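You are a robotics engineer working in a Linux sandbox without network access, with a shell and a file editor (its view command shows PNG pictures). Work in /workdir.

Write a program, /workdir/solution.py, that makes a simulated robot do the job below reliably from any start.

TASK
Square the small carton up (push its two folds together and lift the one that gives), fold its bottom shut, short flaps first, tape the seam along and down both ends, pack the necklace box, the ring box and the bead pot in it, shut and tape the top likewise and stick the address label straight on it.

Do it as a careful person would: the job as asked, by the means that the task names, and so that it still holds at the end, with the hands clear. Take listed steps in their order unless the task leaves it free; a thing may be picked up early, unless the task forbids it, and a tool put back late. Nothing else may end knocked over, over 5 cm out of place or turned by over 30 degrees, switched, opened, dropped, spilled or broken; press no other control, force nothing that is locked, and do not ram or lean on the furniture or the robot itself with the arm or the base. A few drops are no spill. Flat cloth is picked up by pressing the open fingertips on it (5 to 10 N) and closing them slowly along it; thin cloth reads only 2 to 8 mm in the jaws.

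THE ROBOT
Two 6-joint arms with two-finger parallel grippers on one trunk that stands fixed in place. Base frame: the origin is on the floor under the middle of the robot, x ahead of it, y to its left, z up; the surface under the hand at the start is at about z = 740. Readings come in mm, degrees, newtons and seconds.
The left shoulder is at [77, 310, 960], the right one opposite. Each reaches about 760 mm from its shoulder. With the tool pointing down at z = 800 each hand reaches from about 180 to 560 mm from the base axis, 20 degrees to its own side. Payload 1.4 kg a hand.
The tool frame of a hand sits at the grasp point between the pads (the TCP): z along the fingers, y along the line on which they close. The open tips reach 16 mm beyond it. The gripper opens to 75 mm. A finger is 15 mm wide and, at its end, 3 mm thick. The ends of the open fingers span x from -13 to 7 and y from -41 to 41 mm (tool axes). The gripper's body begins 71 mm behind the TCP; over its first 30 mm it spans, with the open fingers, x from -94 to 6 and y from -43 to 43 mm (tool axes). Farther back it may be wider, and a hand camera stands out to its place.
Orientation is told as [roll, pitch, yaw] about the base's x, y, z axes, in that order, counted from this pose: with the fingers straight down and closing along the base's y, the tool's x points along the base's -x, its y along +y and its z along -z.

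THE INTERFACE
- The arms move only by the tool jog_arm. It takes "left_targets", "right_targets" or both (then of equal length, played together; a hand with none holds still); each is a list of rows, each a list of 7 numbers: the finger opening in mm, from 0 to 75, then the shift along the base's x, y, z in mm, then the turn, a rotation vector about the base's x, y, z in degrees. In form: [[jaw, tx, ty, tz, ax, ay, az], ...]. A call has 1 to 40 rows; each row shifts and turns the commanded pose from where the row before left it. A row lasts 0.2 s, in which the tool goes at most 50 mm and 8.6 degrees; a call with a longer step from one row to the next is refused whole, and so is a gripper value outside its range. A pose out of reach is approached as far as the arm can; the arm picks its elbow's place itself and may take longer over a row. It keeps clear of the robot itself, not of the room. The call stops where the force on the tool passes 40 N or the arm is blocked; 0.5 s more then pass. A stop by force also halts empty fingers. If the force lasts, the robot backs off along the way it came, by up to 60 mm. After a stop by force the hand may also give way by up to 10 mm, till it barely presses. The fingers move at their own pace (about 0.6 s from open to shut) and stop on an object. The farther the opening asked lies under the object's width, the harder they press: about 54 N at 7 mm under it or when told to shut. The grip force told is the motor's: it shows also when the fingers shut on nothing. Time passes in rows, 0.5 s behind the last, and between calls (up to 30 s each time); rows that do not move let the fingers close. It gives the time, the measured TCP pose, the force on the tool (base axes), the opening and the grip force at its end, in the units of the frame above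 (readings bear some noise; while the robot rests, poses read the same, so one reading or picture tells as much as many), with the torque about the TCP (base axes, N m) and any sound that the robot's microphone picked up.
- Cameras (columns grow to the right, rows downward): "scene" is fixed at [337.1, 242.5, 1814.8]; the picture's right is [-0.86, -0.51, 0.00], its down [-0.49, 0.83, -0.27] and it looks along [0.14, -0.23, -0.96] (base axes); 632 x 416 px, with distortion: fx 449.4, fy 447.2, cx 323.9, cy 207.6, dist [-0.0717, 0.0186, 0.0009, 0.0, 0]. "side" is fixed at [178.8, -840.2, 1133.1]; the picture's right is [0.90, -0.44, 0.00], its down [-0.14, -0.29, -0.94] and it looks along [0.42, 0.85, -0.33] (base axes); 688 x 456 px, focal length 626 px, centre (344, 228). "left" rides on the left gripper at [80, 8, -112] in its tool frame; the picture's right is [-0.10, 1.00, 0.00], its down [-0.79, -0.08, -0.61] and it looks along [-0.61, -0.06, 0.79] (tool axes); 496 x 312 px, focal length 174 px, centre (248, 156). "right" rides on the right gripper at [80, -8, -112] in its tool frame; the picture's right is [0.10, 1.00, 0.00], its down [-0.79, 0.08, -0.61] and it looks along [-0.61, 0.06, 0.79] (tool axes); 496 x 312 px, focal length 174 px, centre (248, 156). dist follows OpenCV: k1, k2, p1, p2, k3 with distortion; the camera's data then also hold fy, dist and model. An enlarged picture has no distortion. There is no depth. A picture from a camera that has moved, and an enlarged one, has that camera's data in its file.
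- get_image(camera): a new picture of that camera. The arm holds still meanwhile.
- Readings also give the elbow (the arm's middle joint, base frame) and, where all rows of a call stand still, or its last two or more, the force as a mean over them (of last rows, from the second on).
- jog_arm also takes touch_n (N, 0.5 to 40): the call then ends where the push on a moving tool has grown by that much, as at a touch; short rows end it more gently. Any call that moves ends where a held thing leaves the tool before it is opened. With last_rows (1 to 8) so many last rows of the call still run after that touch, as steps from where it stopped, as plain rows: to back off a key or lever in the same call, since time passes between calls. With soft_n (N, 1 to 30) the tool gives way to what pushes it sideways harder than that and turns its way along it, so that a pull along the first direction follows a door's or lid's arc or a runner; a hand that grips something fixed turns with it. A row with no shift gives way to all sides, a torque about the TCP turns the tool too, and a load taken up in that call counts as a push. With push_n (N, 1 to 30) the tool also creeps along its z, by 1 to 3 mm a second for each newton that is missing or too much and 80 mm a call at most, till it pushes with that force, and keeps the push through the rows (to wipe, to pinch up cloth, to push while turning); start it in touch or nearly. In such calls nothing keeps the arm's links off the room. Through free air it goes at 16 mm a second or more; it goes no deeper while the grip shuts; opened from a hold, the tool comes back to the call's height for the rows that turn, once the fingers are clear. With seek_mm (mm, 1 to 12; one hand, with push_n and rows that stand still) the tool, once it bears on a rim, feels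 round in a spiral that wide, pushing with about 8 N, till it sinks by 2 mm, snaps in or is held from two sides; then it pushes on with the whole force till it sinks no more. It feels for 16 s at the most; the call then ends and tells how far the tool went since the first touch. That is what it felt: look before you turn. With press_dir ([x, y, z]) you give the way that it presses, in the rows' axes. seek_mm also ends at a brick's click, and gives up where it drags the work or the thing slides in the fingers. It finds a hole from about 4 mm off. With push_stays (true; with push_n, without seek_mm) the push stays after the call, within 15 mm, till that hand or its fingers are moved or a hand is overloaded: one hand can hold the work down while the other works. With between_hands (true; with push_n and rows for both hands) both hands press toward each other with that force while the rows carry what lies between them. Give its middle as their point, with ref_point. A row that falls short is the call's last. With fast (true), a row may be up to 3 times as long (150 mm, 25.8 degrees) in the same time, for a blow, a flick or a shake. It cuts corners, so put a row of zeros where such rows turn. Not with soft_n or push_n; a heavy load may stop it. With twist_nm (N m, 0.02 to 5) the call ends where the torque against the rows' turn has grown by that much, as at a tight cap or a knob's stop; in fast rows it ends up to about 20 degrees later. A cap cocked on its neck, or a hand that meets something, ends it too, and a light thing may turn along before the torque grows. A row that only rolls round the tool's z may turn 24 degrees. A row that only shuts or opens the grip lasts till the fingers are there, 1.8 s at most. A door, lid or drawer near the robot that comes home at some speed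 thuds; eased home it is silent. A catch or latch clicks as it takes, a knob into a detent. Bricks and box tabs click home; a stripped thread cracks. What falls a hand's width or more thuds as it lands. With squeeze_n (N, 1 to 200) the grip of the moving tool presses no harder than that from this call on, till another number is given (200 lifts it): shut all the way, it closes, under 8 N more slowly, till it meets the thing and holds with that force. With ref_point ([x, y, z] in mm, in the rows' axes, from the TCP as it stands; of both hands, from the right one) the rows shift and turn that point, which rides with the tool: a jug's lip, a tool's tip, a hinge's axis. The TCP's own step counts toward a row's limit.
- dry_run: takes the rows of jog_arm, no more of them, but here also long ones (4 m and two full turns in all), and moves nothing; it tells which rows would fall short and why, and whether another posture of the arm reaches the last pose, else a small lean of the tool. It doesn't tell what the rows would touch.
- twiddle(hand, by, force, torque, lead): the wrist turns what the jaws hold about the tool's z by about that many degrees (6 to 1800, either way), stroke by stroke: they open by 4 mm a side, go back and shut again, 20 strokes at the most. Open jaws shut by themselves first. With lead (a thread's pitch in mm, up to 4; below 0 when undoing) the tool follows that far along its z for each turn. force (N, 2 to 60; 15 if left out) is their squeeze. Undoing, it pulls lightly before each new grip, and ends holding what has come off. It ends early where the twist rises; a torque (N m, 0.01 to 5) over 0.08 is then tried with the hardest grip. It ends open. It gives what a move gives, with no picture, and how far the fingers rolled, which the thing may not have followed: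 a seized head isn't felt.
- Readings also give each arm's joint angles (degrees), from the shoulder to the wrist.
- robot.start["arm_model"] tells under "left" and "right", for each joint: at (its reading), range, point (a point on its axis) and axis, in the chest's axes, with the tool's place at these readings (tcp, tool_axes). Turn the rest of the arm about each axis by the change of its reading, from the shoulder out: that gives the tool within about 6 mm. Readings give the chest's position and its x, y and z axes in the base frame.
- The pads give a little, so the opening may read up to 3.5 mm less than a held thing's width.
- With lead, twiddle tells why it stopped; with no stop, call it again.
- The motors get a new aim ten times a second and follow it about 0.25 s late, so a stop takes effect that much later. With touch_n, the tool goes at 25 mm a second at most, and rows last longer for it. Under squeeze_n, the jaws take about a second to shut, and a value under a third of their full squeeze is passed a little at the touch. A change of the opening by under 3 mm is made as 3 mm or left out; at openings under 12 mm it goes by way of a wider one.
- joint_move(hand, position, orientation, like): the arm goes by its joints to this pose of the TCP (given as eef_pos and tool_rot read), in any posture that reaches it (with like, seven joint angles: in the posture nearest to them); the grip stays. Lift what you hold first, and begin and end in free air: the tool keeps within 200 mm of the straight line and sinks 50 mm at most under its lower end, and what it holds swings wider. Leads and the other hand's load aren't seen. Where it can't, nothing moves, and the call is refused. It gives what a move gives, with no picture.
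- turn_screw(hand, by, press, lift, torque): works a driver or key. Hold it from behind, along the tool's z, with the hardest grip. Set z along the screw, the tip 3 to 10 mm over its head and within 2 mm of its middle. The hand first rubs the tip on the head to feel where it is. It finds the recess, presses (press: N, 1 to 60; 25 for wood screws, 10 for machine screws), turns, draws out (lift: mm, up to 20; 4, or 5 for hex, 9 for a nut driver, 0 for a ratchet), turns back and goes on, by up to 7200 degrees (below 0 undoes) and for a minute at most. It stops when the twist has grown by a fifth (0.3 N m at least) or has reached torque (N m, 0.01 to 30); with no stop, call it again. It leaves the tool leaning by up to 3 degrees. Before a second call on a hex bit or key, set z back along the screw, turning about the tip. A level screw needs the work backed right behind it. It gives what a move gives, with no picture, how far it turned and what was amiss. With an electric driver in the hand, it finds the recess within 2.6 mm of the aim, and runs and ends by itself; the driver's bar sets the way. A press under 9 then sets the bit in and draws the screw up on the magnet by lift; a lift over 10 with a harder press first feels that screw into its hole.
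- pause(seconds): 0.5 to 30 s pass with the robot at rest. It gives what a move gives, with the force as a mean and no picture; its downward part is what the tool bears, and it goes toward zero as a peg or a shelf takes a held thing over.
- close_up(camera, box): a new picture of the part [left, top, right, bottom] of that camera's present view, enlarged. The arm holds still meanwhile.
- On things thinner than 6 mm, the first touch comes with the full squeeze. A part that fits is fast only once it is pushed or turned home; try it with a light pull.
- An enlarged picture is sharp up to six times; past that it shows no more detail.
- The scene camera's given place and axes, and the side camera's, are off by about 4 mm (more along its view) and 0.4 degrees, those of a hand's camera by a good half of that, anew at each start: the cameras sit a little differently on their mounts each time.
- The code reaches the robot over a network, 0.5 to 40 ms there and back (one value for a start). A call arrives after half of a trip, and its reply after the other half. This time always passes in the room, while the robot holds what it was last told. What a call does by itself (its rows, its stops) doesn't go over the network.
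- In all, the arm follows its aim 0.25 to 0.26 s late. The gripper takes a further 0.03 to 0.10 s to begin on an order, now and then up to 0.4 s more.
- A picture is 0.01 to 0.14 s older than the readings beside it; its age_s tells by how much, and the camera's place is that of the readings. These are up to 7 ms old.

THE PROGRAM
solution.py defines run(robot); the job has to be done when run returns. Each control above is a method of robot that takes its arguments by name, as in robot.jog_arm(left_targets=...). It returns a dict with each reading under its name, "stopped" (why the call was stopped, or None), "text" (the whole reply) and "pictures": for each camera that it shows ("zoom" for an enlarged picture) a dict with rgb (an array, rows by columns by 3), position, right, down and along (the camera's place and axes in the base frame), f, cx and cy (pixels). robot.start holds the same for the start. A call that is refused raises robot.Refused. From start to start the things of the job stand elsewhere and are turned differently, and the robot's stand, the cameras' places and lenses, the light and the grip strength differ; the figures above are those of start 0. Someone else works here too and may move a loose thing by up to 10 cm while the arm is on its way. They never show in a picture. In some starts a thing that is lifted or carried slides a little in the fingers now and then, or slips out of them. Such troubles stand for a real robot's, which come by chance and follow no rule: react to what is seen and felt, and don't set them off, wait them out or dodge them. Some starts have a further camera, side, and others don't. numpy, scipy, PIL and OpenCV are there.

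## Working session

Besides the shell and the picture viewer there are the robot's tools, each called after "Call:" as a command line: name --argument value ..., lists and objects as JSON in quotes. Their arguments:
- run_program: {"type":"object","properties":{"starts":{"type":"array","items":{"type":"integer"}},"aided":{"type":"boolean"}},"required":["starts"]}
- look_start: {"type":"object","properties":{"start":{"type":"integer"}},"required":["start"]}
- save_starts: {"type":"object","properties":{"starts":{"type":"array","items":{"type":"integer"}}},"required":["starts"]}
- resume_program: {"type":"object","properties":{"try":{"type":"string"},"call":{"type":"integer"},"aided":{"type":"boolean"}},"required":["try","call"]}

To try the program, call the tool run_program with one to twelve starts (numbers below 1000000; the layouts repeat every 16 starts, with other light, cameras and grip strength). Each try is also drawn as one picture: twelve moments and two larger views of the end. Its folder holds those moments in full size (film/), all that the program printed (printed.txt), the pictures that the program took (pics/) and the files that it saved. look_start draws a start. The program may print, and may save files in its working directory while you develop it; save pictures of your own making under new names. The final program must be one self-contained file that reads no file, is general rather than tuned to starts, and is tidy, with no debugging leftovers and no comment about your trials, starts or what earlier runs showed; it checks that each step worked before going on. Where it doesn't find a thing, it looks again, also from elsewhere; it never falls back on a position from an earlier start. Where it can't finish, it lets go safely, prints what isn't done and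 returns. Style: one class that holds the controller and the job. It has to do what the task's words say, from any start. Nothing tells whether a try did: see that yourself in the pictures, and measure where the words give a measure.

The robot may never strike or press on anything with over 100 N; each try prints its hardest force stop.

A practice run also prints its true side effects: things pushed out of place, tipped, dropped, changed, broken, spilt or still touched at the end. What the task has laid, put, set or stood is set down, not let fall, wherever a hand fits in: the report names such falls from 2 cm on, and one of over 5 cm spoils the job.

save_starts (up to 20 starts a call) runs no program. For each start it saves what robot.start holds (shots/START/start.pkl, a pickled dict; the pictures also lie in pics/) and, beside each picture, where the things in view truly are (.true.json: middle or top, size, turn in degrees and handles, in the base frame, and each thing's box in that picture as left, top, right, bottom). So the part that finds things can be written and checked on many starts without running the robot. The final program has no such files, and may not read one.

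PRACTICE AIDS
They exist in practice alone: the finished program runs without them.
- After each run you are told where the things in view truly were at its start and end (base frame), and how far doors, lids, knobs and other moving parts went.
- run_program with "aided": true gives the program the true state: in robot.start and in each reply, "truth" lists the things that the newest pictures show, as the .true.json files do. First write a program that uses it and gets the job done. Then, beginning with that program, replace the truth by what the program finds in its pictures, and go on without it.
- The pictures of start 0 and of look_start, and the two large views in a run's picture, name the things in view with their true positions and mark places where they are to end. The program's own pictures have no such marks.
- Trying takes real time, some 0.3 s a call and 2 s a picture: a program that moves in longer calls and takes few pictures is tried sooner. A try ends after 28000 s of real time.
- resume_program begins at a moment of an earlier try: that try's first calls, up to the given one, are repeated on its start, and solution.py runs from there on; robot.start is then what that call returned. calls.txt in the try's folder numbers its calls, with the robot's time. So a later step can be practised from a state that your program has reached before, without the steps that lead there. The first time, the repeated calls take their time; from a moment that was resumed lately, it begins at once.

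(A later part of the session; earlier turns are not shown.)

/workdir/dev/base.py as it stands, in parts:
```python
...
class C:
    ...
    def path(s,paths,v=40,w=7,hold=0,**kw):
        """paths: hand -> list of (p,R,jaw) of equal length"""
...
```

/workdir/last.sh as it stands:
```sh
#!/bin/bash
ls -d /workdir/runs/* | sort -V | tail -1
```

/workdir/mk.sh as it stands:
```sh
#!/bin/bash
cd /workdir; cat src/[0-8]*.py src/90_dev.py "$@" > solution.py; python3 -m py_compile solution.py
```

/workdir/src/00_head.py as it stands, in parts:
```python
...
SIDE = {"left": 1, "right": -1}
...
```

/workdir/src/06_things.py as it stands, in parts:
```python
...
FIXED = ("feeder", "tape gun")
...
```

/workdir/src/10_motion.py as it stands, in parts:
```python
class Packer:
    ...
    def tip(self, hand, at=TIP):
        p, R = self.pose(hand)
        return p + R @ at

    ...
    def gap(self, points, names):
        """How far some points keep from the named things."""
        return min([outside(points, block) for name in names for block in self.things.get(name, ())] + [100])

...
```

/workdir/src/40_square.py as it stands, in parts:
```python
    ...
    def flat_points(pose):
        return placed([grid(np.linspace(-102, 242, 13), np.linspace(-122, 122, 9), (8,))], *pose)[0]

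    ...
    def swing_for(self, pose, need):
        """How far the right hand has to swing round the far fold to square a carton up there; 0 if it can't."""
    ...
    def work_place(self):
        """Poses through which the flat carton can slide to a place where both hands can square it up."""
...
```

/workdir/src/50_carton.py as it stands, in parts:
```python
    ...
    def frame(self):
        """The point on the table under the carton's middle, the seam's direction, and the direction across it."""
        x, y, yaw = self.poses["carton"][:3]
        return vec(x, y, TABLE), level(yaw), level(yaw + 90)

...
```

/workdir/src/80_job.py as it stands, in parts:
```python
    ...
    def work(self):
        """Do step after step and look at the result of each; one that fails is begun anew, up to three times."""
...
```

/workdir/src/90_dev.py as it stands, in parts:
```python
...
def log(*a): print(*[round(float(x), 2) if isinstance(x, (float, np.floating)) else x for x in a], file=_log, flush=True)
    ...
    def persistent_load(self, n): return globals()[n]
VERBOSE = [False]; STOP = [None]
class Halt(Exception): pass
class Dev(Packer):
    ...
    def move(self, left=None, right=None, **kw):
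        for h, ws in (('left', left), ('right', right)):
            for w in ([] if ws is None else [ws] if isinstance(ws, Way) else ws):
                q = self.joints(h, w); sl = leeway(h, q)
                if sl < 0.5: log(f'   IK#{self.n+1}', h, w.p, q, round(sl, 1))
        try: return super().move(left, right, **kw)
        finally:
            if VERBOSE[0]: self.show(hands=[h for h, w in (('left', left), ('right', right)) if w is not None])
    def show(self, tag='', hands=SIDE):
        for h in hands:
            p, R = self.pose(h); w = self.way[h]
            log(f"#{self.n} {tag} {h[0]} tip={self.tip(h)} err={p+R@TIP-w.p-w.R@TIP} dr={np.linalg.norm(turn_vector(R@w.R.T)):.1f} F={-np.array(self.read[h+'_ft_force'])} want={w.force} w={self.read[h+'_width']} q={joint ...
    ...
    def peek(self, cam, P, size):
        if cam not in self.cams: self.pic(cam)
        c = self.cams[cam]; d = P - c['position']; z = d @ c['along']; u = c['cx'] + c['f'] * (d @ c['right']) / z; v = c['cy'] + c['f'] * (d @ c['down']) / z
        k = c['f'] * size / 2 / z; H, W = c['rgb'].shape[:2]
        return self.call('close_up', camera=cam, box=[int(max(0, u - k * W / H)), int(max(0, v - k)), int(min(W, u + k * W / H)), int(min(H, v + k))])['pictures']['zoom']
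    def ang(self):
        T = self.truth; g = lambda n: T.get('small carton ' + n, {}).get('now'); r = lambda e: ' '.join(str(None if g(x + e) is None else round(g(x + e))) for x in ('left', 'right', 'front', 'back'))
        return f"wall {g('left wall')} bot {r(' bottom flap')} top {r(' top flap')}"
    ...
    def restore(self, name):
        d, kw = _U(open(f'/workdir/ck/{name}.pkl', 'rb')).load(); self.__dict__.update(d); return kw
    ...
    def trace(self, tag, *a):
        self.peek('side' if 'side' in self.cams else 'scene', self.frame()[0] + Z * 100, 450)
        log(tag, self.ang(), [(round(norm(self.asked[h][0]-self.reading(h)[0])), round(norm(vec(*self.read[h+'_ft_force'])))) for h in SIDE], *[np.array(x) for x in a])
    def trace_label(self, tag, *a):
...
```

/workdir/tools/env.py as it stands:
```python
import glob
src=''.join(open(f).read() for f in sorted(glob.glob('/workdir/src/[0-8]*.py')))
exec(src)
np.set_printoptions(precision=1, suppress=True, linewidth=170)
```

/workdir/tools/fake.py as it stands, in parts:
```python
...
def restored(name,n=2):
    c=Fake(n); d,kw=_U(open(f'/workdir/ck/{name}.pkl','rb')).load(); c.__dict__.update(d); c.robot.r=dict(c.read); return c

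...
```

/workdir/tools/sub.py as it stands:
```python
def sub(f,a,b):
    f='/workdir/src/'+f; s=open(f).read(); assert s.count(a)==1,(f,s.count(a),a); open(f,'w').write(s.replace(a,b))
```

```bash
cd /workdir && for s in 30 32 35; do echo "== $s"; grep -v 't#' runs/098_start$s/log.txt | cut -c1-230; done
```

```text
== 30
STEP #0 0s find all things
STEP #39 92s square the carton up
confirm 0
confirm 0
span 337.1 321.41
   m#95 0.01 [ 452 -205  -70   90    8    4    2    4   -1    0] [ 450.9 -205.9  -70.3] wall 79.2 bot 0 0 1 0 top 1 0 0 -1
STEP #96 221s stand the carton with its bottom up
confirm 0
   other [ 550.5 -145.8  -76.1   90.    -0.6    1.3    1.5    4.2  -19.7    0. ] 0.69 against 0.16
   other [ 582.7 -157.3  -83.6   90.    -3.6    3.2    0.     0.    -1.5    0. ] 0.67 against 0.16
   other [ 466.1 -160.7  -53.3    0.   -23.2   -2.9    3.7    0.2   -3.1    0. ] 0.16 against 0.16
   m#106 0.16 [ 466 -161  -53    0  -23   -3    4    0   -3    0] [ 465.  -148.3  -61.5] wall 67.5 bot 0 0 1 -5 top 1 0 0 -1
STEP #107 249s slide the carton to where it can fold the bottom's short flaps
confirm 0
   m#117 0.12 [ 447 -190  -27    0  -30   -3    4    3   -4    0] [ 433.7 -179.9  -33.1] wall 59.2 bot 0 0 1 -5 top 1 0 1 -1
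STEP #118 284s slide the carton to where it can fold the bottom's short flaps
   IK#119 right [ 426.9 -436.8  953.9] [-24.9  44.2  51.4  90.4  66.9 -37.1] -2.4
   IK#119 right [ 446.2 -408.   936.9] [-20.9  51.2  43.9  94.5  63.6 -42.2] -6.5
   IK#119 right [ 461.1 -376.2  918.3] [-17.   58.2  36.5  98.6  60.4 -47.4] -10.6
   IK#119 right [ 470.9 -342.1  898.3] [-13.   65.2  29.  102.6  57.2 -52.6] -14.6
   IK#119 right [ 475.3 -306.4  877.5] [ -9.1  72.3  21.5 106.7  54.  -57.8] -18.7
   IK#119 right [ 557.7 -277.2  872.5] [ -5.1  79.3  14.  110.8  50.7 -62.9] -22.8
confirm 0
   IK#122 right [ 545.3 -270.8  872.5] [ -4.6  79.   14.  110.6  50.5 -62.3] -22.6
   IK#123 right [ 538.2 -267.2  872.5] [ -4.3  78.9  14.  110.6  50.4 -61.9] -22.6
   IK#124 right [ 538.2 -267.2  872.5] [ -4.3  78.9  14.  110.6  50.4 -61.9] -22.6
   IK#124 right [ 533.1 -273.5  872.5] [ -5.9  78.3  14.  107.   48.6 -55.6] -19.0
   IK#124 right [ 527.  -278.6  872.5] [ -7.3  77.6  14.  103.   47.1 -48.8] -15.0
   IK#124 right [ 519.9 -282.4  872.5] [ -8.6  76.9  14.   98.7  46.  -41.4] -10.7
   IK#125 right [ 524.9 -302.6  872.5] [-11.4  70.3  27.1  88.5  45.5 -36. ] -0.5
   m#128 0.11 [ 412 -204  -19    0  -26   -3    4    2   -1    0] [ 402.8 -202.4  -26.1] wall 63.5 bot 0 0 1 -5 top 1 0 1 -1
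STEP #129 335s slide the carton to where it can fold the bottom's short flaps
   IK#130 right [ 467.8 -376.2  916.4] [-24.9  54.9  51.7  88.1  58.3  44.3] -0.1
   IK#130 right [ 475.  -356.7  906.4] [-22.2  60.8  44.2  93.5  58.2  46.6] -5.5
   IK#130 right [ 479.2 -336.1  895.6] [-19.5  66.8  36.6  98.9  58.1  49. ] -10.9
   IK#130 right [ 480.2 -314.5  884.2] [-16.8  72.7  29.1 104.3  58.   51.3] -16.3
   IK#130 right [ 477.8 -292.4  872.3] [-14.1  78.6  21.6 109.6  57.9  53.7] -21.6
   IK#130 right [ 532.2 -282.1  866.5] [-11.4  84.6  14.  115.   57.8  56. ] -27.0
confirm 564
   IK#133 right [ 518.9 -277.6  866.5] [-11.2  84.4  14.  115.1  57.7  56.2] -27.1
   IK#134 right [ 511.4 -275.   866.5] [-11.1  84.3  14.  115.1  57.6  56.3] -27.1
   IK#135 right [ 511.4 -275.   866.5] [-11.1  84.3  14.  115.1  57.6  56.3] -27.1
   IK#135 right [ 512.5 -282.1  866.5] [-13.1  83.8  14.  111.6  54.1  63.3] -23.6
   IK#135 right [ 511.6 -287.2  866.5] [-14.8  74.5  31.7  98.2  50.9  71.4] -10.2
   other [391.3 -33.7 -91.   90.  -24.9  -2.9  -5.5   7.4  -2.5   0. ] 0.03 against 0.56
   other [341.8 -25.4 -88.3   0.   -4.8  -3.5 -14.4  77.7 -28.9   0. ] 0.34 against 0.03
   m#139 0.03 [391 -34 -91  90 -25  -3  -5   7  -2   0]  wall 86.7 bot 48 -1 -3 -8 top 1 0 -1 1
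STEP #140 381s stand the carton with its bottom up
   IK#141 left [235.   -0.5 893.5] [ 65.7   1.2 171.  -67.6  88.6 -55.8] 0.2
confirm 0
TROUBLE #144 the flap wasn't caught ['tip_up:1138']
   m#149 0.04 [389 -21 -88  90 -17  -2  -5   2 -24   0]  wall 81.1 bot 37 -1 -4 -5 top 1 0 -1 1
moved bead pot [395.6 133.8   0.5] 0.11
STEP #150 411s stand the carton with its bottom up
   IK#151 left [231.2   2.9 893.3] [ 70.2   4.4 172.1 -73.   97.1 -56.2] -2.2
confirm 175
TROUBLE #154 the flap wasn't caught ['tip_up:1138']
   m#160 0.03 [396 -21 -89  90 -15   6  -1  11 -48   0]  wall 81.8 bot 37 -1 -3 -5 top 1 0 -1 1
STEP #161 440s stand the carton with its bottom up
   IK#162 left [239.    6.2 893.5] [ 65.4   0.6 171.6 -67.6  90.4 -55.3] 0.2
confirm 0
TROUBLE #166 the flap wasn't caught ['tip_up:1138']
   m#173 0.03 [400 -22 -90  90 -14   7   0  14 -63   0]  wall 81.9 bot 37 -1 -3 -5 top 1 0 -1 1
STEP #174 470s stand the carton with its bottom up
END cpu 100.04
== 32
STEP #0 0s find all things
STEP #39 95s square the carton up
confirm 0
confirm 0
span 272.37 239.35
   m#93 0.00 []  wall 2.0 bot 0 0 0 0 top 0 0 0 0
moved ring box [309.   99.  -82.1] 0.13
STEP #94 212s square the carton up
confirm 0
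confirm 0
span 279.54 245.29
   m#121 0.00 []  wall 2.0 bot 0 0 0 0 top 0 0 0 0
STEP #122 282s square the carton up
confirm 0
confirm 0
span 335.91 321.27
   m#149 0.01 [ 478 -144  -72   90    8   -1    3    2    0    0] [ 476.7 -144.6  -70.6] wall 80.4 bot 0 0 1 0 top 0 0 0 0
STEP #150 353s stand the carton with its bottom up
confirm 0
   other [ 473.2 -179.7  -72.2   90.   -13.2   57.3  -11.9  -79.8   61.6    0. ] 0.55 against 0.08
   m#160 0.07 [ 462 -161  -54    0  -19    1    2    2   -4    0] [ 463.1 -150.7  -60.9] wall 70.8 bot 0 0 1 -4 top 0 0 2 0
STEP #161 383s slide the carton to where it can fold the bottom's short flaps
confirm 0
   m#171 0.09 [ 491 -170  -40    0  -27    1    2    2   -5    0]  wall 62.8 bot 0 0 1 -4 top 0 0 1 0
STEP #172 420s slide the carton to where it can fold the bottom's short flaps
confirm 0
   m#182 0.08 [ 516 -162  -27    0  -28    0    3    3   -5    0]  wall 61.4 bot 0 0 1 -4 top 0 0 1 0
STEP #183 462s slide the carton to where it can fold the bottom's short flaps
   IK#184 right [ 480.7 -403.7  939.8] [-21.2  50.4  44.6  90.6  61.3 -41. ] -2.6
   IK#184 right [ 497.5 -366.9  919.6] [-16.6  57.8  36.7  94.5  58.1 -45.5] -6.5
   IK#184 right [ 507.9 -327.4  897.7] [-12.   65.2  28.9  98.4  55.  -50.1] -10.4
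   IK#184 right [ 511.4 -286.1  874.8] [ -7.3  72.6  21.1 102.2  51.8 -54.6] -14.2
   IK#184 right [ 627.6 -248.2  872.5] [ -2.7  80.   13.2 106.1  48.6 -59.1] -18.1
confirm 379
   IK#187 right [ 615.1 -241.9  872.5] [ -2.1  79.8  13.2 105.9  48.4 -58.4] -17.9
   IK#188 right [ 607.9 -238.4  872.5] [ -1.8  79.6  13.2 105.8  48.3 -58. ] -17.8
   IK#189 right [ 607.9 -238.4  872.5] [ -1.8  79.6  13.2 105.8  48.3 -58. ] -17.8
   IK#189 right [ 585.5 -251.9  872.5] [ -4.1  78.8  13.2 102.7  46.8 -52.2] -14.7
   IK#189 right [ 562.  -264.3  872.5] [ -6.3  77.9  13.2  99.5  45.7 -46.2] -11.5
   m#193 0.13 [ 533 -136   -6    0  -29    0    5    3   -3    0]  wall 60.1 bot 0 2 1 -4 top 0 0 0 0
STEP #194 512s slide the carton to where it can fold the bottom's short flaps
   IK#195 right [ 458.  -392.   954.3] [-24.4  46.3  52.4  90.4  69.5  30.4] -2.4
   IK#195 right [ 476.4 -354.2  937. ] [-19.6  54.2  44.6  94.8  67.1  35.5] -6.8
   IK#195 right [ 488.5 -313.7  917.9] [-14.8  62.1  36.7  99.2  64.6  40.5] -11.2
   IK#195 right [ 493.9 -271.7  897.2] [ -9.9  70.   28.9 103.6  62.2  45.6] -15.6
   IK#195 right [ 491.9 -229.   875.3] [ -5.1  77.9  21.1 108.   59.7  50.6] -20.0
   IK#195 right [ 667.6 -185.5  866.5] [ -0.3  85.7  13.2 112.4  57.3  55.7] -24.4
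confirm 9155
TROUBLE #197 the carton has been moved ['slide:1234', 'carry:1225', 'approach:603', 'confirm:763']
   IK#200 right [ 667.6 -185.5  866.5] [ -0.3  85.7  13.2 112.4  57.3  55.7] -24.4
   IK#202 right [ 491.9 -229.   875.3] [ -5.1  77.9  21.1 108.   59.7  50.6] -20.0
   IK#202 right [ 493.9 -271.7  897.2] [ -9.9  70.   28.9 103.6  62.2  45.6] -15.6
   IK#202 right [ 488.5 -313.7  917.9] [-14.8  62.1  36.7  99.2  64.6  40.5] -11.2
   IK#202 right [ 476.4 -354.2  937. ] [-19.6  54.2  44.6  94.8  67.1  35.5] -6.8
   IK#202 right [ 458.  -392.   954.3] [-24.4  46.3  52.4  90.4  69.5  30.4] -2.4
   m#203 0.12 [557 -77   7   0 -23   0   9   4  -5   0]  wall 66.4 bot 0 1 1 -4 top 0 0 -1 1
STEP #204 558s slide the carton to where it can fold the bottom's short flaps
END cpu 106.84
== 35
STEP #0 0s find all things
STEP #37 84s square the carton up
confirm 0
confirm 0
confirm 0
confirm 0
confirm 0
confirm 0
TROUBLE #145 the flat carton can't be slid into place ['square_up:1053', 'make_room:1049']
STEP #148 342s square the carton up
confirm 0
confirm 0
confirm 0
confirm 0
confirm 0
confirm 0
TROUBLE #214 the flat carton can't be slid into place ['square_up:1053', 'make_room:1049']
STEP #217 526s square the carton up
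confirm 0
confirm 0
span 336.38 335.0
TROUBLE #237 the fold didn't give ['square_up:1072']
   m#244 0.01 [ 465 -177  -76   90   71    8    3    8   11    0] [ 468.2 -193.5  -87.1] wall 15.4 bot 0 0 1 0 top 0 0 1 0
STEP #245 591s stand the carton with its bottom up
confirm 0
TROUBLE #249 the flap wasn't caught ['tip_up:1138']
   m#253 0.02 [ 465 -179  -76   90   59   19    4   23    4    0] [ 468.2 -193.5  -87.1] wall 15.4 bot 0 0 1 0 top 0 0 1 0
STEP #254 614s stand the carton with its bottom up
confirm 0
TROUBLE #258 the flap wasn't caught ['tip_up:1138']
   m#262 0.02 [ 465 -179  -76   90   58   21    4   24    2    0] [ 468.2 -193.5  -87.1] wall 15.4 bot 0 0 1 0 top 0 0 1 0
STEP #263 636s stand the carton with its bottom up
confirm 0
TROUBLE #267 the flap wasn't caught ['tip_up:1138']
   m#271 0.02 [ 465 -179  -76   90   58   21    4   24    2    0] [ 468.2 -193.5  -87.1] wall 15.4 bot 0 0 1 0 top 0 0 1 0
STEP #272 659s stand the carton with its bottom up
confirm 0
TROUBLE #276 the flap wasn't caught ['tip_up:1138']
   m#280 0.02 [ 465 -179  -76   90   58   21    4   24    1    0] [ 468.2 -193.5  -87.1] wall 15.4 bot 0 0 1 0 top 0 0 1 0
STEP #281 681s stand the carton with its bottom up
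END cpu 68.69
```

```bash
cd /workdir && ls runs/098_start32 runs/098_start32/pics | head -80; sed -n 60,125p runs/098_start32/calls.txt | cut -c1-200; ls -la --time-style=full-iso runs/098_start3*/film.png; cat tools/mont.py pics.sh
```

```text
runs/098_start32:
calls.txt
film
film.png
log.txt
pics
printed.txt
solution.py
v093.pkl
v121.pkl
v149.pkl
v160.pkl
v171.pkl
v182.pkl
v193.pkl
v203.pkl

runs/098_start32/pics:
000_left.json
000_left.png
000_right.json
000_right.png
000_scene.json
000_scene.png
000_side.json
000_side.png
004_zoom.json
004_zoom.png
005_zoom.json
005_zoom.png
008_left.json
008_left.png
010_left.json
010_left.png
012_left.json
012_left.png
015_left.json
015_left.png
018_left.json
018_left.png
020_left.json
020_left.png
023_left.json
023_left.png
026_zoom.json
026_zoom.png
029_right.json
029_right.png
031_right.json
031_right.png
034_right.json
034_right.png
036_right.json
036_right.png
039_right.json
039_right.png
041_right.json
041_right.png
044_right.json
044_right.png
047_zoom.json
047_zoom.png
051_zoom.json
051_zoom.png
054_left.json
054_left.png
070_left.json
070_left.png
085_zoom.json
085_zoom.png
089_zoom.json
089_zoom.png
099_zoom.json
099_zoom.png
100_zoom.json
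100_zoom.png
104_zoom.json
104_zoom.png
118_zoom.json
118_zoom.png
60 128.5 s jog_arm
61 130.8 s jog_arm
62 131.7 s jog_arm
63 132.8 s jog_arm
64 134.2 s jog_arm
65 135.1 s jog_arm
66 140.2 s jog_arm
67 140.3 s close_up
68 144.9 s jog_arm
69 151.5 s jog_arm
70 151.6 s close_up
71 152.7 s jog_arm
72 155.7 s jog_arm
73 159.1 s jog_arm
74 161.1 s jog_arm
75 167.4 s jog_arm
76 171.4 s jog_arm
77 171.4 s close_up
78 171.8 s close_up
79 175.2 s jog_arm
80 181.0 s jog_arm
81 181.0 s close_up
82 182.4 s jog_arm
83 184.7 s jog_arm
84 188.9 s jog_arm
85 191.1 s jog_arm
86 193.0 s jog_arm
87 195.8 s jog_arm
88 197.7 s jog_arm
89 199.9 s jog_arm
90 204.0 s jog_arm
91 207.5 s jog_arm
92 211.8 s jog_arm
93 211.8 s close_up
94 212.7 s close_up
95 213.1 s close_up
96 217.8 s jog_arm
97 223.3 s jog_arm
98 223.3 s close_up
99 224.5 s jog_arm
100 226.7 s jog_arm
101 230.1 s jog_arm
102 231.8 s jog_arm
103 238.2 s jog_arm
104 242.1 s jog_arm
105 242.1 s close_up
106 242.5 s close_up
107 246.8 s jog_arm
108 251.9 s jog_arm
109 252.0 s close_up
110 253.3 s jog_arm
111 255.7 s jog_arm
112 259.7 s jog_arm
113 261.8 s jog_arm
114 263.6 s jog_arm
115 266.3 s jog_arm
116 268.3 s jog_arm
117 270.4 s jog_arm
118 274.6 s jog_arm
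119 278.1 s jog_arm
120 282.4 s jog_arm
121 282.4 s close_up
122 283.6 s close_up
123 284.0 s close_up
124 288.7 s jog_arm
125 294.5 s jog_arm
-rw-r--r-- 1 agent agent 1413618 1970-01-01 00:00:00.000000000 +0000 runs/098_start30/film.png
-rw-r--r-- 1 agent agent 1350527 1970-01-01 00:00:00.000000000 +0000 runs/098_start32/film.png
-rw-r--r-- 1 agent agent 1454508 1970-01-01 00:00:00.000000000 +0000 runs/098_start35/film.png
import sys, cv2, numpy as np
def mont(files, out, cols=2, scale=1.0, labels=None):
    ims=[cv2.imread(f) if isinstance(f,str) else f for f in files]
    ims=[cv2.resize(i,None,fx=scale,fy=scale,interpolation=cv2.INTER_CUBIC if scale>1 else cv2.INTER_AREA) for i in ims]
    h=max(i.shape[0] for i in ims); w=max(i.shape[1] for i in ims)
    rows=(len(ims)+cols-1)//cols
    M=np.zeros((rows*h,cols*w,3),np.uint8)
    for k,i in enumerate(ims):
        r,c=divmod(k,cols); M[r*h:r*h+i.shape[0],c*w:c*w+i.shape[1]]=i
        lab=labels[k] if labels else ('/'.join(files[k].split('/')[-3:]) if isinstance(files[k],str) else str(k))
        cv2.putText(M,lab,(c*w+3,r*h+12),0,0.4,(0,255,255),1)
    cv2.imwrite(out,M)
if __name__=='__main__':
    mont(sys.argv[4:],sys.argv[1],int(sys.argv[2]),float(sys.argv[3]))
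#!/bin/bash
# pics.sh cols scale [grep pattern] [run]
cd /workdir; R=${4:-$(./last.sh)}; python3 tools/mont.py view/a.png $1 $2 $(ls $R/pics/*.png | grep -v /000_ | grep -E "${3:-.}")
```

View /workdir/runs/098_start35/film.png

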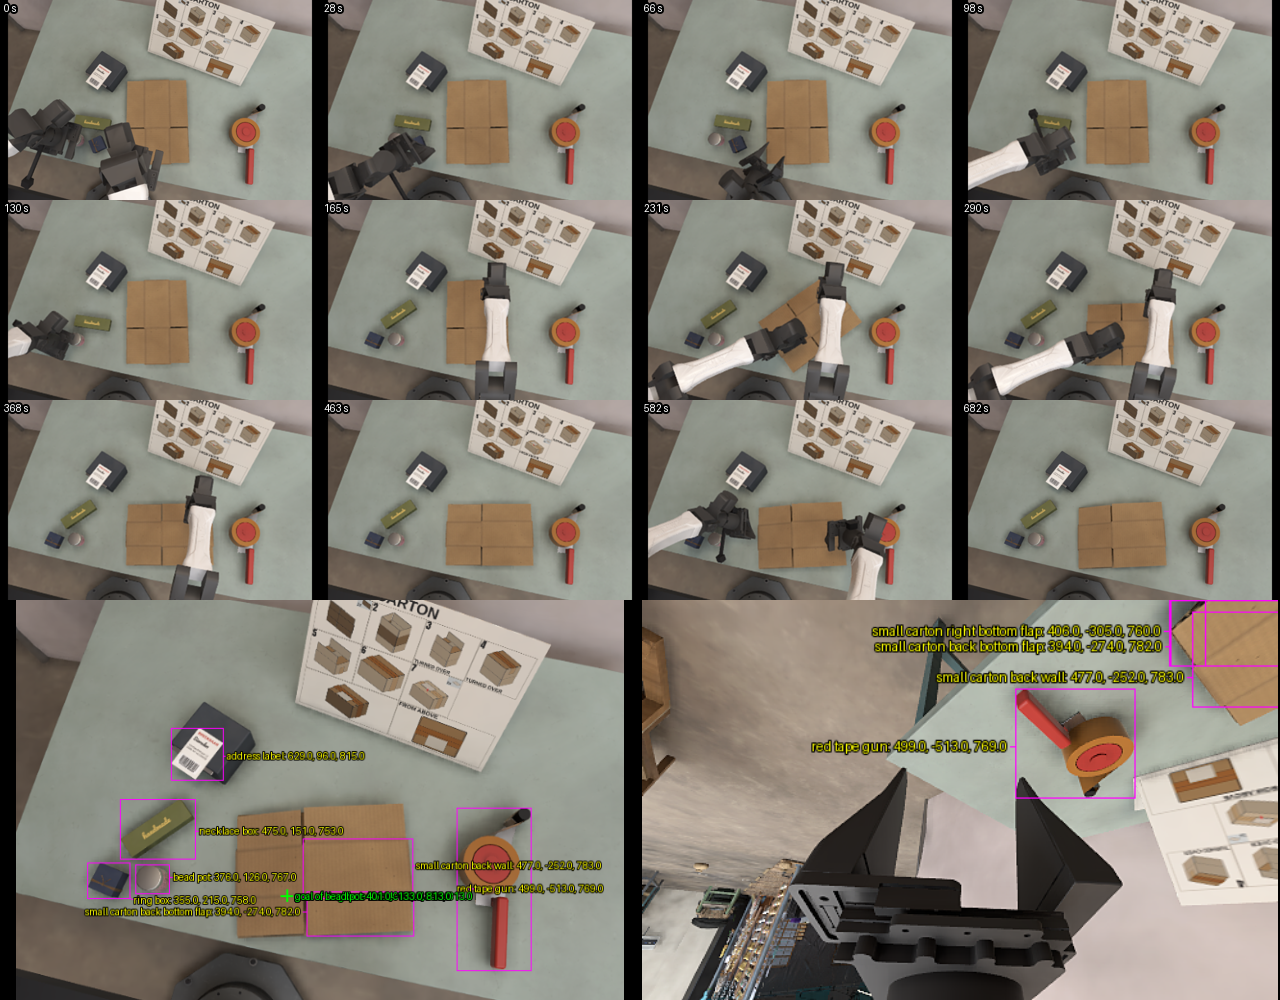

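View /workdir/runs/098_start32/film.png

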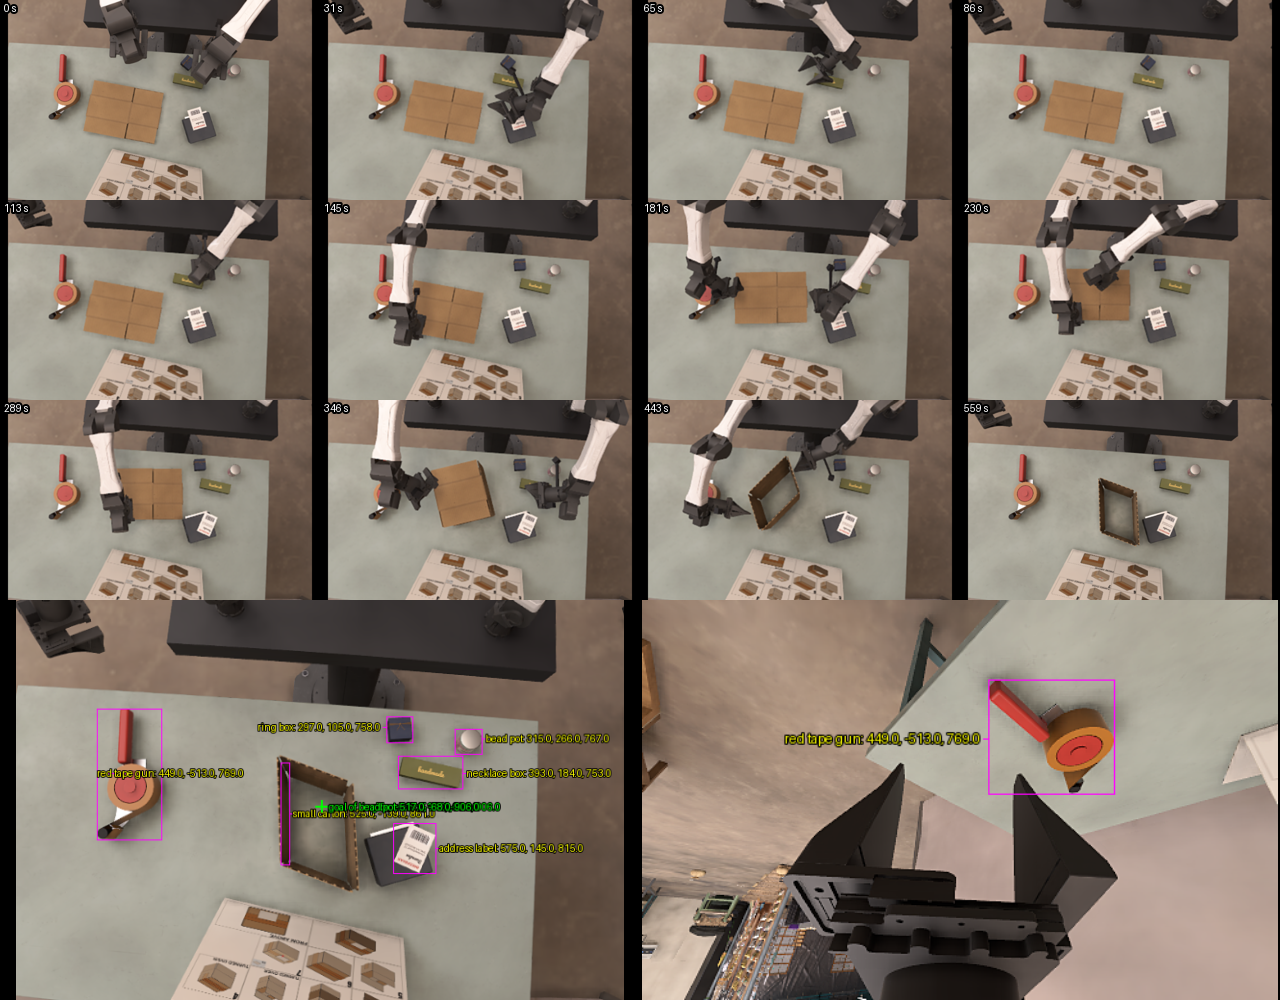

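```bash
cd /workdir && cat tools/fake.py; ls ck | grep 098 | tr '\n' ' '; ls dev; ls runs/098_start35/pics | grep png | tr '\n' ' '
```

```text
exec(open('/workdir/tools/env.py').read())
import pickle, json, time
log=lambda *a:None
class FakeRobot:
    class Refused(Exception): pass
    def __init__(s,n):
        s.start=pickle.load(open(f'/workdir/shots/{n}/start.pkl','rb')); s.r={k:v for k,v in s.start.items() if k!='pictures'}; s.n=0; s.rows=0
    def jog_arm(s,left_targets=None,right_targets=None,**kw):
        s.n+=1
        for h,rows in (('left',left_targets),('right',right_targets)):
            if rows is None: continue
            assert 1<=len(rows)<=40
            p=np.array(s.r[h+'_eef_pos'],float); R=Rotation.from_euler('xyz',s.r[h+'_tool_rot'],degrees=True).as_matrix()
            for r in rows:
                assert norm(vec(*r[1:4]))<=50 and norm(vec(*r[4:]))<=8.6 and 0<=r[0]<=75,r
                p=p+r[1:4]; R=turn(r[4:])@R
            s.r[h+'_eef_pos']=p; s.r[h+'_tool_rot']=Rotation.from_matrix(R).as_euler('xyz',degrees=True); s.r[h+'_width']=max(rows[-1][0],getattr(s,'thick',0))
        s.rows+=len(left_targets or right_targets)
        return dict(s.r,text='',stopped=None)
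class Fake(Packer):
    def __init__(s,n):
        super().__init__(FakeRobot(n)); d=json.load(open(f'/workdir/shots/{n}/pics/000_scene.true.json')); s.T={t['name']:t for t in (d if isinstance(d,list) else d['things'])}
        for cam in ('side','left','right'):
            try: d=json.load(open(f'/workdir/shots/{n}/pics/000_{cam}.true.json'))
            except Exception: continue
            for t in (d if isinstance(d,list) else d['things']): s.T.setdefault(t['name'],t)
        s.top=np.array([[250,-800],[1000,-800],[1000,560],[250,560]],np.float32)
        P=lambda k:(*s.T[k]['centre'][:2],s.T[k]['yaw'])
        for k,name in (('red tape gun','tape gun'),('small carton','flat carton'),*[(g,g) for g in GOODS]):
            if k in s.T: s.know(name,P(k))
            elif name=='tape gun': s.know(name,(520,-520,5))
            elif name=='flat carton': s.know(name,{8:(475,-180,-90),11:(419,-271,-63)}[n])
            else: print('   missing',k)
        x,y,yaw=P('address label'); s.label=(x,y,yaw); s.know('feeder',(*(vec(x,y,0)-38*level(yaw-90))[:2],yaw)); s.gun_home=s.poses.get('tape gun'); s.least=99
    def trace(s,*a): pass
    trace_label=note_tape=confirm=trace
    def survey(s): s.surveyed=True
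    def measure(s):
        if 'flat carton' in s.poses: s.know('flat carton',None)
    def packed_in(s,name): s.packed[name]=NONE; return True
    def find_label(s): return vec(*s.label[:2],815),s.label[2]+90
    def label_stuck(s): return True
    def sight(s,*a): pass
    def next_step(s):
        r=super().next_step()
        if r: s.robot.thick=22 if 'tape' in r[0] and 'slide' not in r[0] else 0 if 'pack' in r[0] or 'square' in r[0] else 2; s.steps=getattr(s,'steps',[])+[r[0]]
        return r
    def look(s,c): return View(*[0]*8)
    def overview(s,*a): return View(*[0]*8)
    def locate(s,name,views,guess,*a,**k): return vec(*guess),0.05
    def measure_flat(s): pass
    def pick(s,hand,name,plan):
        s.robot.thick=GOODS[name][1]-1; r=super().pick(hand,name,plan); s.robot.thick=0; return r
    def move(s,left=None,right=None,**kw):
        for h,ws in (('left',left),('right',right)):
            for w in ([] if ws is None else [ws] if isinstance(ws,Way) else ws):
                q=s.joints(h,w); sl=leeway(h,q); s.least=min(s.least,sl)
                if sl<1.5: print(f'   IK',h,w.p,q,round(sl,1))
        return super().move(left,right,**kw)
class _U(pickle.Unpickler):
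    def persistent_load(self, n): return globals()[n]
def restored(name,n=2):
    c=Fake(n); d,kw=_U(open(f'/workdir/ck/{name}.pkl','rb')).load(); c.__dict__.update(d); c.robot.r=dict(c.read); return c

fit=lambda s,sh,g,sp:(vec(*g),0,0)
sample=lambda v,i,p:np.tile(vec(0,0,1,1,1,0,0),(len(p),1))
098_30_0.pkl 098_30_107.pkl 098_30_118.pkl 098_30_129.pkl 098_30_140.pkl 098_30_150.pkl 098_30_161.pkl 098_30_174.pkl 098_30_39.pkl 098_30_96.pkl 098_32_0.pkl 098_32_122.pkl 098_32_150.pkl 098_32_161.pkl 098_32_172.pkl 098_32_183.pkl 098_32_194.pkl 098_32_204.pkl 098_32_39.pkl 098_32_94.pkl 098_35_0.pkl 098_35_148.pkl 098_35_217.pkl 098_35_245.pkl 098_35_254.pkl 098_35_263.pkl 098_35_272.pkl 098_35_281.pkl 098_35_37.pkl base.py
e1.py
e10.py
e11.py
e12.py
e13.py
e14.py
e15.py
e16.py
e17.py
e18.py
e19.py
e2.py
e20.py
e21.py
e22.py
e23.py
e24.py
e25.py
e26.py
e27.py
e28.py
e29.py
e3.py
e30.py
e31.py
e32.py
e33.py
e34.py
e35.py
e36.py
e37.py
e38.py
e39.py
e4.py
e40.py
e41.py
e42.py
e43.py
e44.py
e45.py
e46.py
e47.py
e5.py
e6.py
e7.py
e8.py
e9.py
go.py
gun.py
p1.py
p2.py
p3.py
p4.py
q1.py
q2.py
q3.py
q4.py
q5.py
q6.py
q7.py
q8.py
t0.py
t1.py
t2.py
t3.py
000_left.png 000_right.png 000_scene.png 000_side.png 004_zoom.png 005_zoom.png 008_left.png 010_left.png 013_left.png 016_left.png 018_left.png 021_left.png 023_left.png 026_zoom.png 029_right.png 031_right.png 034_right.png 036_right.png 039_right.png 041_right.png 044_right.png 046_zoom.png 047_zoom.png 051_left.png 061_left.png 064_left.png 081_left.png 099_zoom.png 103_zoom.png 112_zoom.png 113_zoom.png 117_zoom.png 125_zoom.png 126_zoom.png 130_zoom.png 138_zoom.png 139_zoom.png 143_zoom.png 151_zoom.png 152_zoom.png 156_zoom.png 164_zoom.png 165_zoom.png 168_zoom.png 176_zoom.png 179_zoom.png 180_zoom.png 184_zoom.png 192_zoom.png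 193_zoom.png 196_zoom.png 204_zoom.png 205_zoom.png 209_zoom.png 216_zoom.png 217_zoom.png 221_zoom.png 229_zoom.png 230_zoom.png 233_zoom.png 241_zoom.png 242_zoom.png 245_zoom.png 253_zoom.png 256_zoom.png 257_zoom.png 260_zoom.png 268_zoom.png 269_zoom.png 272_zoom.png 285_zoom.png 286_zoom.png 288_zoom.png 295_zoom.png 296_zoom.png 298_zoom.png 304_zoom.png 305_zoom.png 307_zoom.png 314_zoom.png 315_zoom.png 317_zoom.png 324_zoom.png 325_zoom.png 
```

```bash
cd /workdir && ls runs/098_start32/pics | grep zoom.png | tr '\n' ' '; R=runs/098_start32/pics; python3 tools/mont.py view/a.png 4 0.5 $(ls $R/*zoom.png | sed -n 7,22p)
```

```text
004_zoom.png 005_zoom.png 026_zoom.png 047_zoom.png 051_zoom.png 085_zoom.png 089_zoom.png 099_zoom.png 100_zoom.png 104_zoom.png 118_zoom.png 119_zoom.png 120_zoom.png 124_zoom.png 132_zoom.png 133_zoom.png 137_zoom.png 151_zoom.png 152_zoom.png 153_zoom.png 157_zoom.png 165_zoom.png 166_zoom.png 169_zoom.png 183_zoom.png 184_zoom.png 187_zoom.png 195_zoom.png 196_zoom.png 200_zoom.png 208_zoom.png 209_zoom.png 213_zoom.png 220_zoom.png 221_zoom.png 225_zoom.png 233_zoom.png 234_zoom.png 238_zoom.png 244_zoom.png 245_zoom.png 
```

View /workdir/view/a.png

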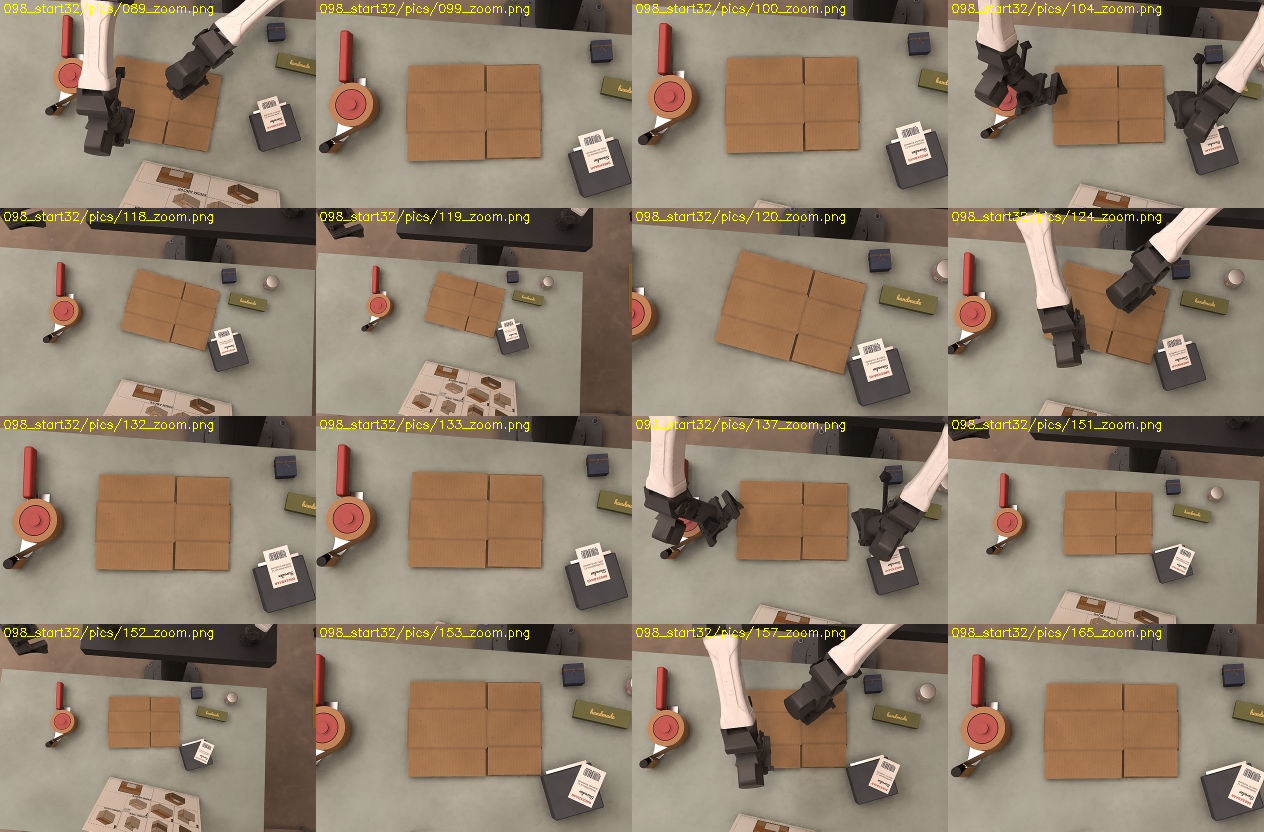

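```bash
cd /workdir && cat tools/env.py; cat > dev/q9.py <<'E'
exec(open('/workdir/tools/fake.py').read())
for name in ('098_35_37','098_35_148','098_35_217','098_32_39','098_32_94','098_32_122','098_30_39'):
    c=restored(name); p=c.work_place(); s=c.poses['flat carton']
    print(name,s,'->',p[-1],'mid',p[6],'swing',c.swing_for(s,3.5),c.swing_for(s,1),'gap',round(c.gap(c.flat_points(s),FIXED),1),round(c.gap(c.flat_points(p[-1]),FIXED),1),c.poses['tape gun'],c.poses['feeder'])
    if name.endswith(('37','39')): print('   ',c.skew)
E
python3 dev/q9.py
```

```text
import glob
src=''.join(open(f).read() for f in sorted(glob.glob('/workdir/src/[0-8]*.py')))
exec(src)
np.set_printoptions(precision=1, suppress=True, linewidth=170)
098_35_37 [ 454.  -171.5   13. ] -> [ 460. -140.  -84.] mid [ 457.  -155.8  -35.5] swing 0 0 gap 21.1 71.1 [ 501.1 -507.2    4.2] [670.3  86.8 -23.7]
    {'left': array([ 0.1, -0.6,  0.6, -0.3,  0.6, -2.3,  5.3,  5.7, -1.6, -1.2, -0.4, -2.8]), 'right': array([ 0.3,  0.2,  0.5, -3.9,  2.6,  1.1, -9.2,  8.8,  5.6,  1.3, -1.8, -0.4])}
098_35_148 [ 465.7 -145.8  -78. ] -> [ 460. -140.  -84.] mid [ 462.9 -142.9  -81. ] swing 0 48 gap 62.9 71.1 [ 501.1 -507.2    4.2] [670.3  86.8 -23.7]
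098_35_217 [ 465.2 -145.1  -78.7] -> [ 460. -140.  -84.] mid [ 462.6 -142.5  -81.4] swing 0 48 gap 63.6 71.1 [ 501.1 -507.2    4.2] [670.3  86.8 -23.7]
098_32_39 [ 564.5 -170.4  -96.2] -> [ 460. -140.  -84.] mid [ 512.2 -155.2  -90.1] swing 0 0 gap 36.1 54.4 [ 458.2 -513.1    6.5] [600.7 106.1  21.2]
    {'left': array([ -0.3,  -0.2,   0.6,   1.6,   0.9,  -3.8,  12. , -10. ,  -1.8,   4.7,  -0.9,  -0.1]), 'right': array([ 0.8, -0. ,  0.5,  1.7,  0.8, -2.2, 19.4, -8.6,  3.3,  1.1, -1.2, -0.3])}
098_32_94 [ 469.2  -47.8 -100.5] -> [ 460. -140.  -84.] mid [464.6 -93.9 -92.2] swing 0 0 gap -2.8 54.4 [ 458.2 -513.1    6.5] [600.7 106.1  21.2]
098_32_122 [458.5 -71.2 -85.3] -> [ 460. -140.  -84.] mid [ 459.3 -105.6  -84.7] swing 16 16 gap -8.0 54.4 [ 458.2 -513.1    6.5] [600.7 106.1  21.2]
098_30_39 [ 418.  -198.2  -79.5] -> [ 440. -180.  -80.] mid [ 429.  -189.1  -79.8] swing 16 16 gap 37.5 20.4 [ 436.2 -617.3    4.3] [569.6  22.4   0.6]
    {'left': array([ 0.1,  0.1,  0.5,  1.9,  1.2, -2.1,  2.3, -6. , -2. , -1.8, -2.9,  4.1]), 'right': array([ 0.1, -0.3, -0.3, -0.1, -0.3, -1.4, -9.8, -8.3, -1.2,  2.2, -1.4,  2.6])}
```

```bash
cd /workdir && cat tools/sub.py && python3 - <<'E'
import sys; sys.path.insert(0,'tools')
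from sub import sub
f='src/90_dev.py'
sub(f,"""            if VERBOSE[0]: self.show(hands=[h for h, w in (('left', left), ('right', right)) if w is not None])
""","""            if VERBOSE[0]: self.show(hands=[h for h, w in (('left', left), ('right', right)) if w is not None])
            names = [f.name for f in traceback.extract_stack()]
            if TRACE[0] in names and not {'travel', *TRACE[1:]} & set(names): self.trace(f'#{self.n}')
""")
sub(f,"VERBOSE = [False]; STOP = [None]","VERBOSE = [False]; STOP = [None]; TRACE = [None]")
sub(f,"""self.peek('side' if 'side' in self.cams else 'scene', self.frame()[0] + Z * 100, 450)
        log(tag, self.ang(), ""","""self.peek('side' if 'side' in self.cams else 'scene', self.things.get('carton', self.things.get('flat carton'))[0].p + Z * 20, 400)
        log(tag, self.ang(), *[self.tip(h) for h in SIDE], """)
E
cat > dev/r.py <<'E'
import glob
def main(c,n):
    k=CK[n]; c.restore(k); 
    c.cams.setdefault('side',None) if False else None
    c.work()
E
cat > dev/a.py <<'E'
CK={'35':'098_35_217','32':'098_32_39'}; TRACE[:]=['square_up','make_room']; STOP[0]='stand the'
_sq=Dev.square_up
def once(self):
    try: _sq(self)
    except Trouble as e: log('T',e)
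    log(self.truth.get('address label')); raise Halt()
Dev.square_up=once
E
./mk.sh dev/r.py dev/a.py; ls runs/098_start35/pics/000*
```

```text
def sub(f,a,b):
    f='/workdir/src/'+f; s=open(f).read(); assert s.count(a)==1,(f,s.count(a),a); open(f,'w').write(s.replace(a,b))
runs/098_start35/pics/000_left.json
runs/098_start35/pics/000_left.png
runs/098_start35/pics/000_right.json
runs/098_start35/pics/000_right.png
runs/098_start35/pics/000_scene.json
runs/098_start35/pics/000_scene.png
runs/098_start35/pics/000_side.json
runs/098_start35/pics/000_side.pngTraceback (most recent call last):
  File "<stdin>", line 4, in <module>
  File "/workdir/tools/sub.py", line 2, in sub
    f='/workdir/src/'+f; s=open(f).read(); assert s.count(a)==1,(f,s.count(a),a); open(f,'w').write(s.replace(a,b))
                           ~~~~^^^
FileNotFoundError: [Errno 2] No such file or directory: '/workdir/src/src/90_dev.py'
```

Call:
resume_program --try "098_start35" --call 217 --aided true

```text
start 35: the program crashed; ended at 526 s after 0 calls; force stops 0; side effects: none; picture: runs/099_start35/film.png
truly, at the start (base frame, mm): small carton middle [449.0, -176.0, 742.0], turned 13.0 degrees; necklace box middle [453.0, 86.0, 753.0], turned -86.0 degrees; small carton inside top [459.0, -220.0, 813.0], turned 13.0 degrees; ring box middle [375.0, 43.0, 758.0], turned -52.0 degrees; bead pot middle [376.0, 126.0, 767.0], turned 144.0 degrees; address label middle [629.0, 96.0, 815.0], turned -112.0 degrees; small carton left top flap middle [401.0, -103.0, 748.0], turned to 0.0 degrees (shut 90.0, open 0.0); small carton left wall middle [420.0, -183.0, 748.0], turned to 2.0 degrees (shut 90.0, open 0.0); small carton front top flap middle [429.0, -92.0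, 742.0], turned to 0.0 degrees (shut 90.0, open 0.0); small carton left bottom flap middle [438.0, -263.0, 748.0], turned to 0.0 degrees (shut 90.0, open 0.0); small carton front bottom flap middle [468.0, -260.0, 742.0], turned to 0.0 degrees (shut 90.0, open 0.0); small carton back top flap middle [566.0, -61.0, 751.0], turned to 0.0 degrees (shut 90.0, open 0.0); label feeder middle [664.0, 82.0, 777.0], turned -112.0 degrees; small carton back wall middle [585.0, -145.0, 751.0], turned to 178.0 degrees (shut 90.0, open 0.0); small carton back bottom flap middle [605.0, -229.0, 751.0], turned to 0.0 degrees (shut 90.0, open 0.0); small carton right bottom flap middle [633.0, -218.0, 744.0], turned to -0.0 degrees (shut 90.0, open 0.0)
truly, at the end (base frame, mm): small carton middle [460.0, -150.0, 742.0], turned -79.0 degrees; necklace box middle [475.0, 151.0, 753.0], turned -42.0 degrees; small carton inside top [416.0, -159.0, 814.0], turned -79.0 degrees; ring box middle [355.0, 215.0, 758.0], turned -10.0 degrees; bead pot middle [376.0, 126.0, 767.0], turned 144.0 degrees; address label middle [629.0, 96.0, 815.0], turned -112.0 degrees; red tape gun middle [499.0, -513.0, 769.0], turned 5.0 degrees; small carton right bottom flap middle [413.0, -333.0, 744.0], turned to -0.1 degrees (shut 90.0, open 0.0); small carton back bottom flap middle [403.0, -304.0, 750.0], turned to 0.5 degrees (shut 90.0, open 0.0); small carton back wall middle [488.0, -287.0, 751.0], turned to 178.0 degrees (shut 90.0, open 0.0)
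truly, parts that move: small carton left top flap turns from 90 (shut) to 0 (open) degrees: 0 at the start, 0 to 0.4 on the way, 0.3 at the end; small carton left wall turns from 90 (shut) to 0 (open) degrees: 2 at the start, 2 to 2 on the way, 2 at the end; small carton front top flap turns from 90 (shut) to 0 (open) degrees: 0 at the start, 0 to 0 on the way, 0 at the end; small carton left bottom flap turns from 90 (shut) to 0 (open) degrees: 0 at the start, 0 to 0.4 on the way, 0.4 at the end; small carton front bottom flap turns from 90 (shut) to 0 (open) degrees: 0 at the start, 0 to 0 on the way, -0 at the end; small carton back top flap turns from 90 (shut) to 0 (open) degrees: 0 at the start, 0 to 0 on the way, 0 at the end; small carton back wall turns from 90 (shut) to 0 (open) degrees: 178 at the start, 178 to 178 on the way, 178 at the end; small carton back bottom flap turns from 90 (shut) to 0 (open) degrees: 0 at the start, 0 to 0.5 on the way, 0.5 at the end
Traceback (most recent call last):
  File "solution.py", line 1793, in <module>
    CK={'35':'098_35_217','32':'098_32_39'}; TRACE[:]=['square_up','make_room']; STOP[0]='stand the'
                                             ^^^^^
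NameError: name 'TRACE' is not defined
```

```bash
cd /workdir && python3 - <<'E'
import sys; sys.path.insert(0,'tools')
from sub import sub
f='90_dev.py'
sub(f,"""            if VERBOSE[0]: self.show(hands=[h for h, w in (('left', left), ('right', right)) if w is not None])
""","""            if VERBOSE[0]: self.show(hands=[h for h, w in (('left', left), ('right', right)) if w is not None])
            names = [f.name for f in traceback.extract_stack()]
            if TRACE[0] in names and not {'travel', *TRACE[1:]} & set(names): self.trace(f'#{self.n}')
""")
sub(f,"VERBOSE = [False]; STOP = [None]","VERBOSE = [False]; STOP = [None]; TRACE = [None]")
sub(f,"""self.peek('side' if 'side' in self.cams else 'scene', self.frame()[0] + Z * 100, 450)
        log(tag, self.ang(), ""","""self.peek('side' if 'side' in self.cams else 'scene', self.things.get('carton', self.things.get('flat carton'))[0].p + Z * 20, 400)
        log(tag, self.ang(), *[self.tip(h) for h in SIDE], """)
E
cat > dev/r.py <<'E'
def main(c,n):
    c.restore(CK[n]); c.work()
E
cat > mk.sh <<'E'
#!/bin/bash
cd /workdir; cat src/[0-8]*.py src/90_dev.py "$@" > solution.py; mkdir -p /tmp/mk; cd /tmp/mk; python3 -c "import runpy; runpy.run_path('/workdir/solution.py')" && (python3 -m pyflakes /workdir/solution.py 2>/dev/null | grep -i undefined; echo built)
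E
./mk.sh dev/r.py dev/a.py
```

```text
built
```

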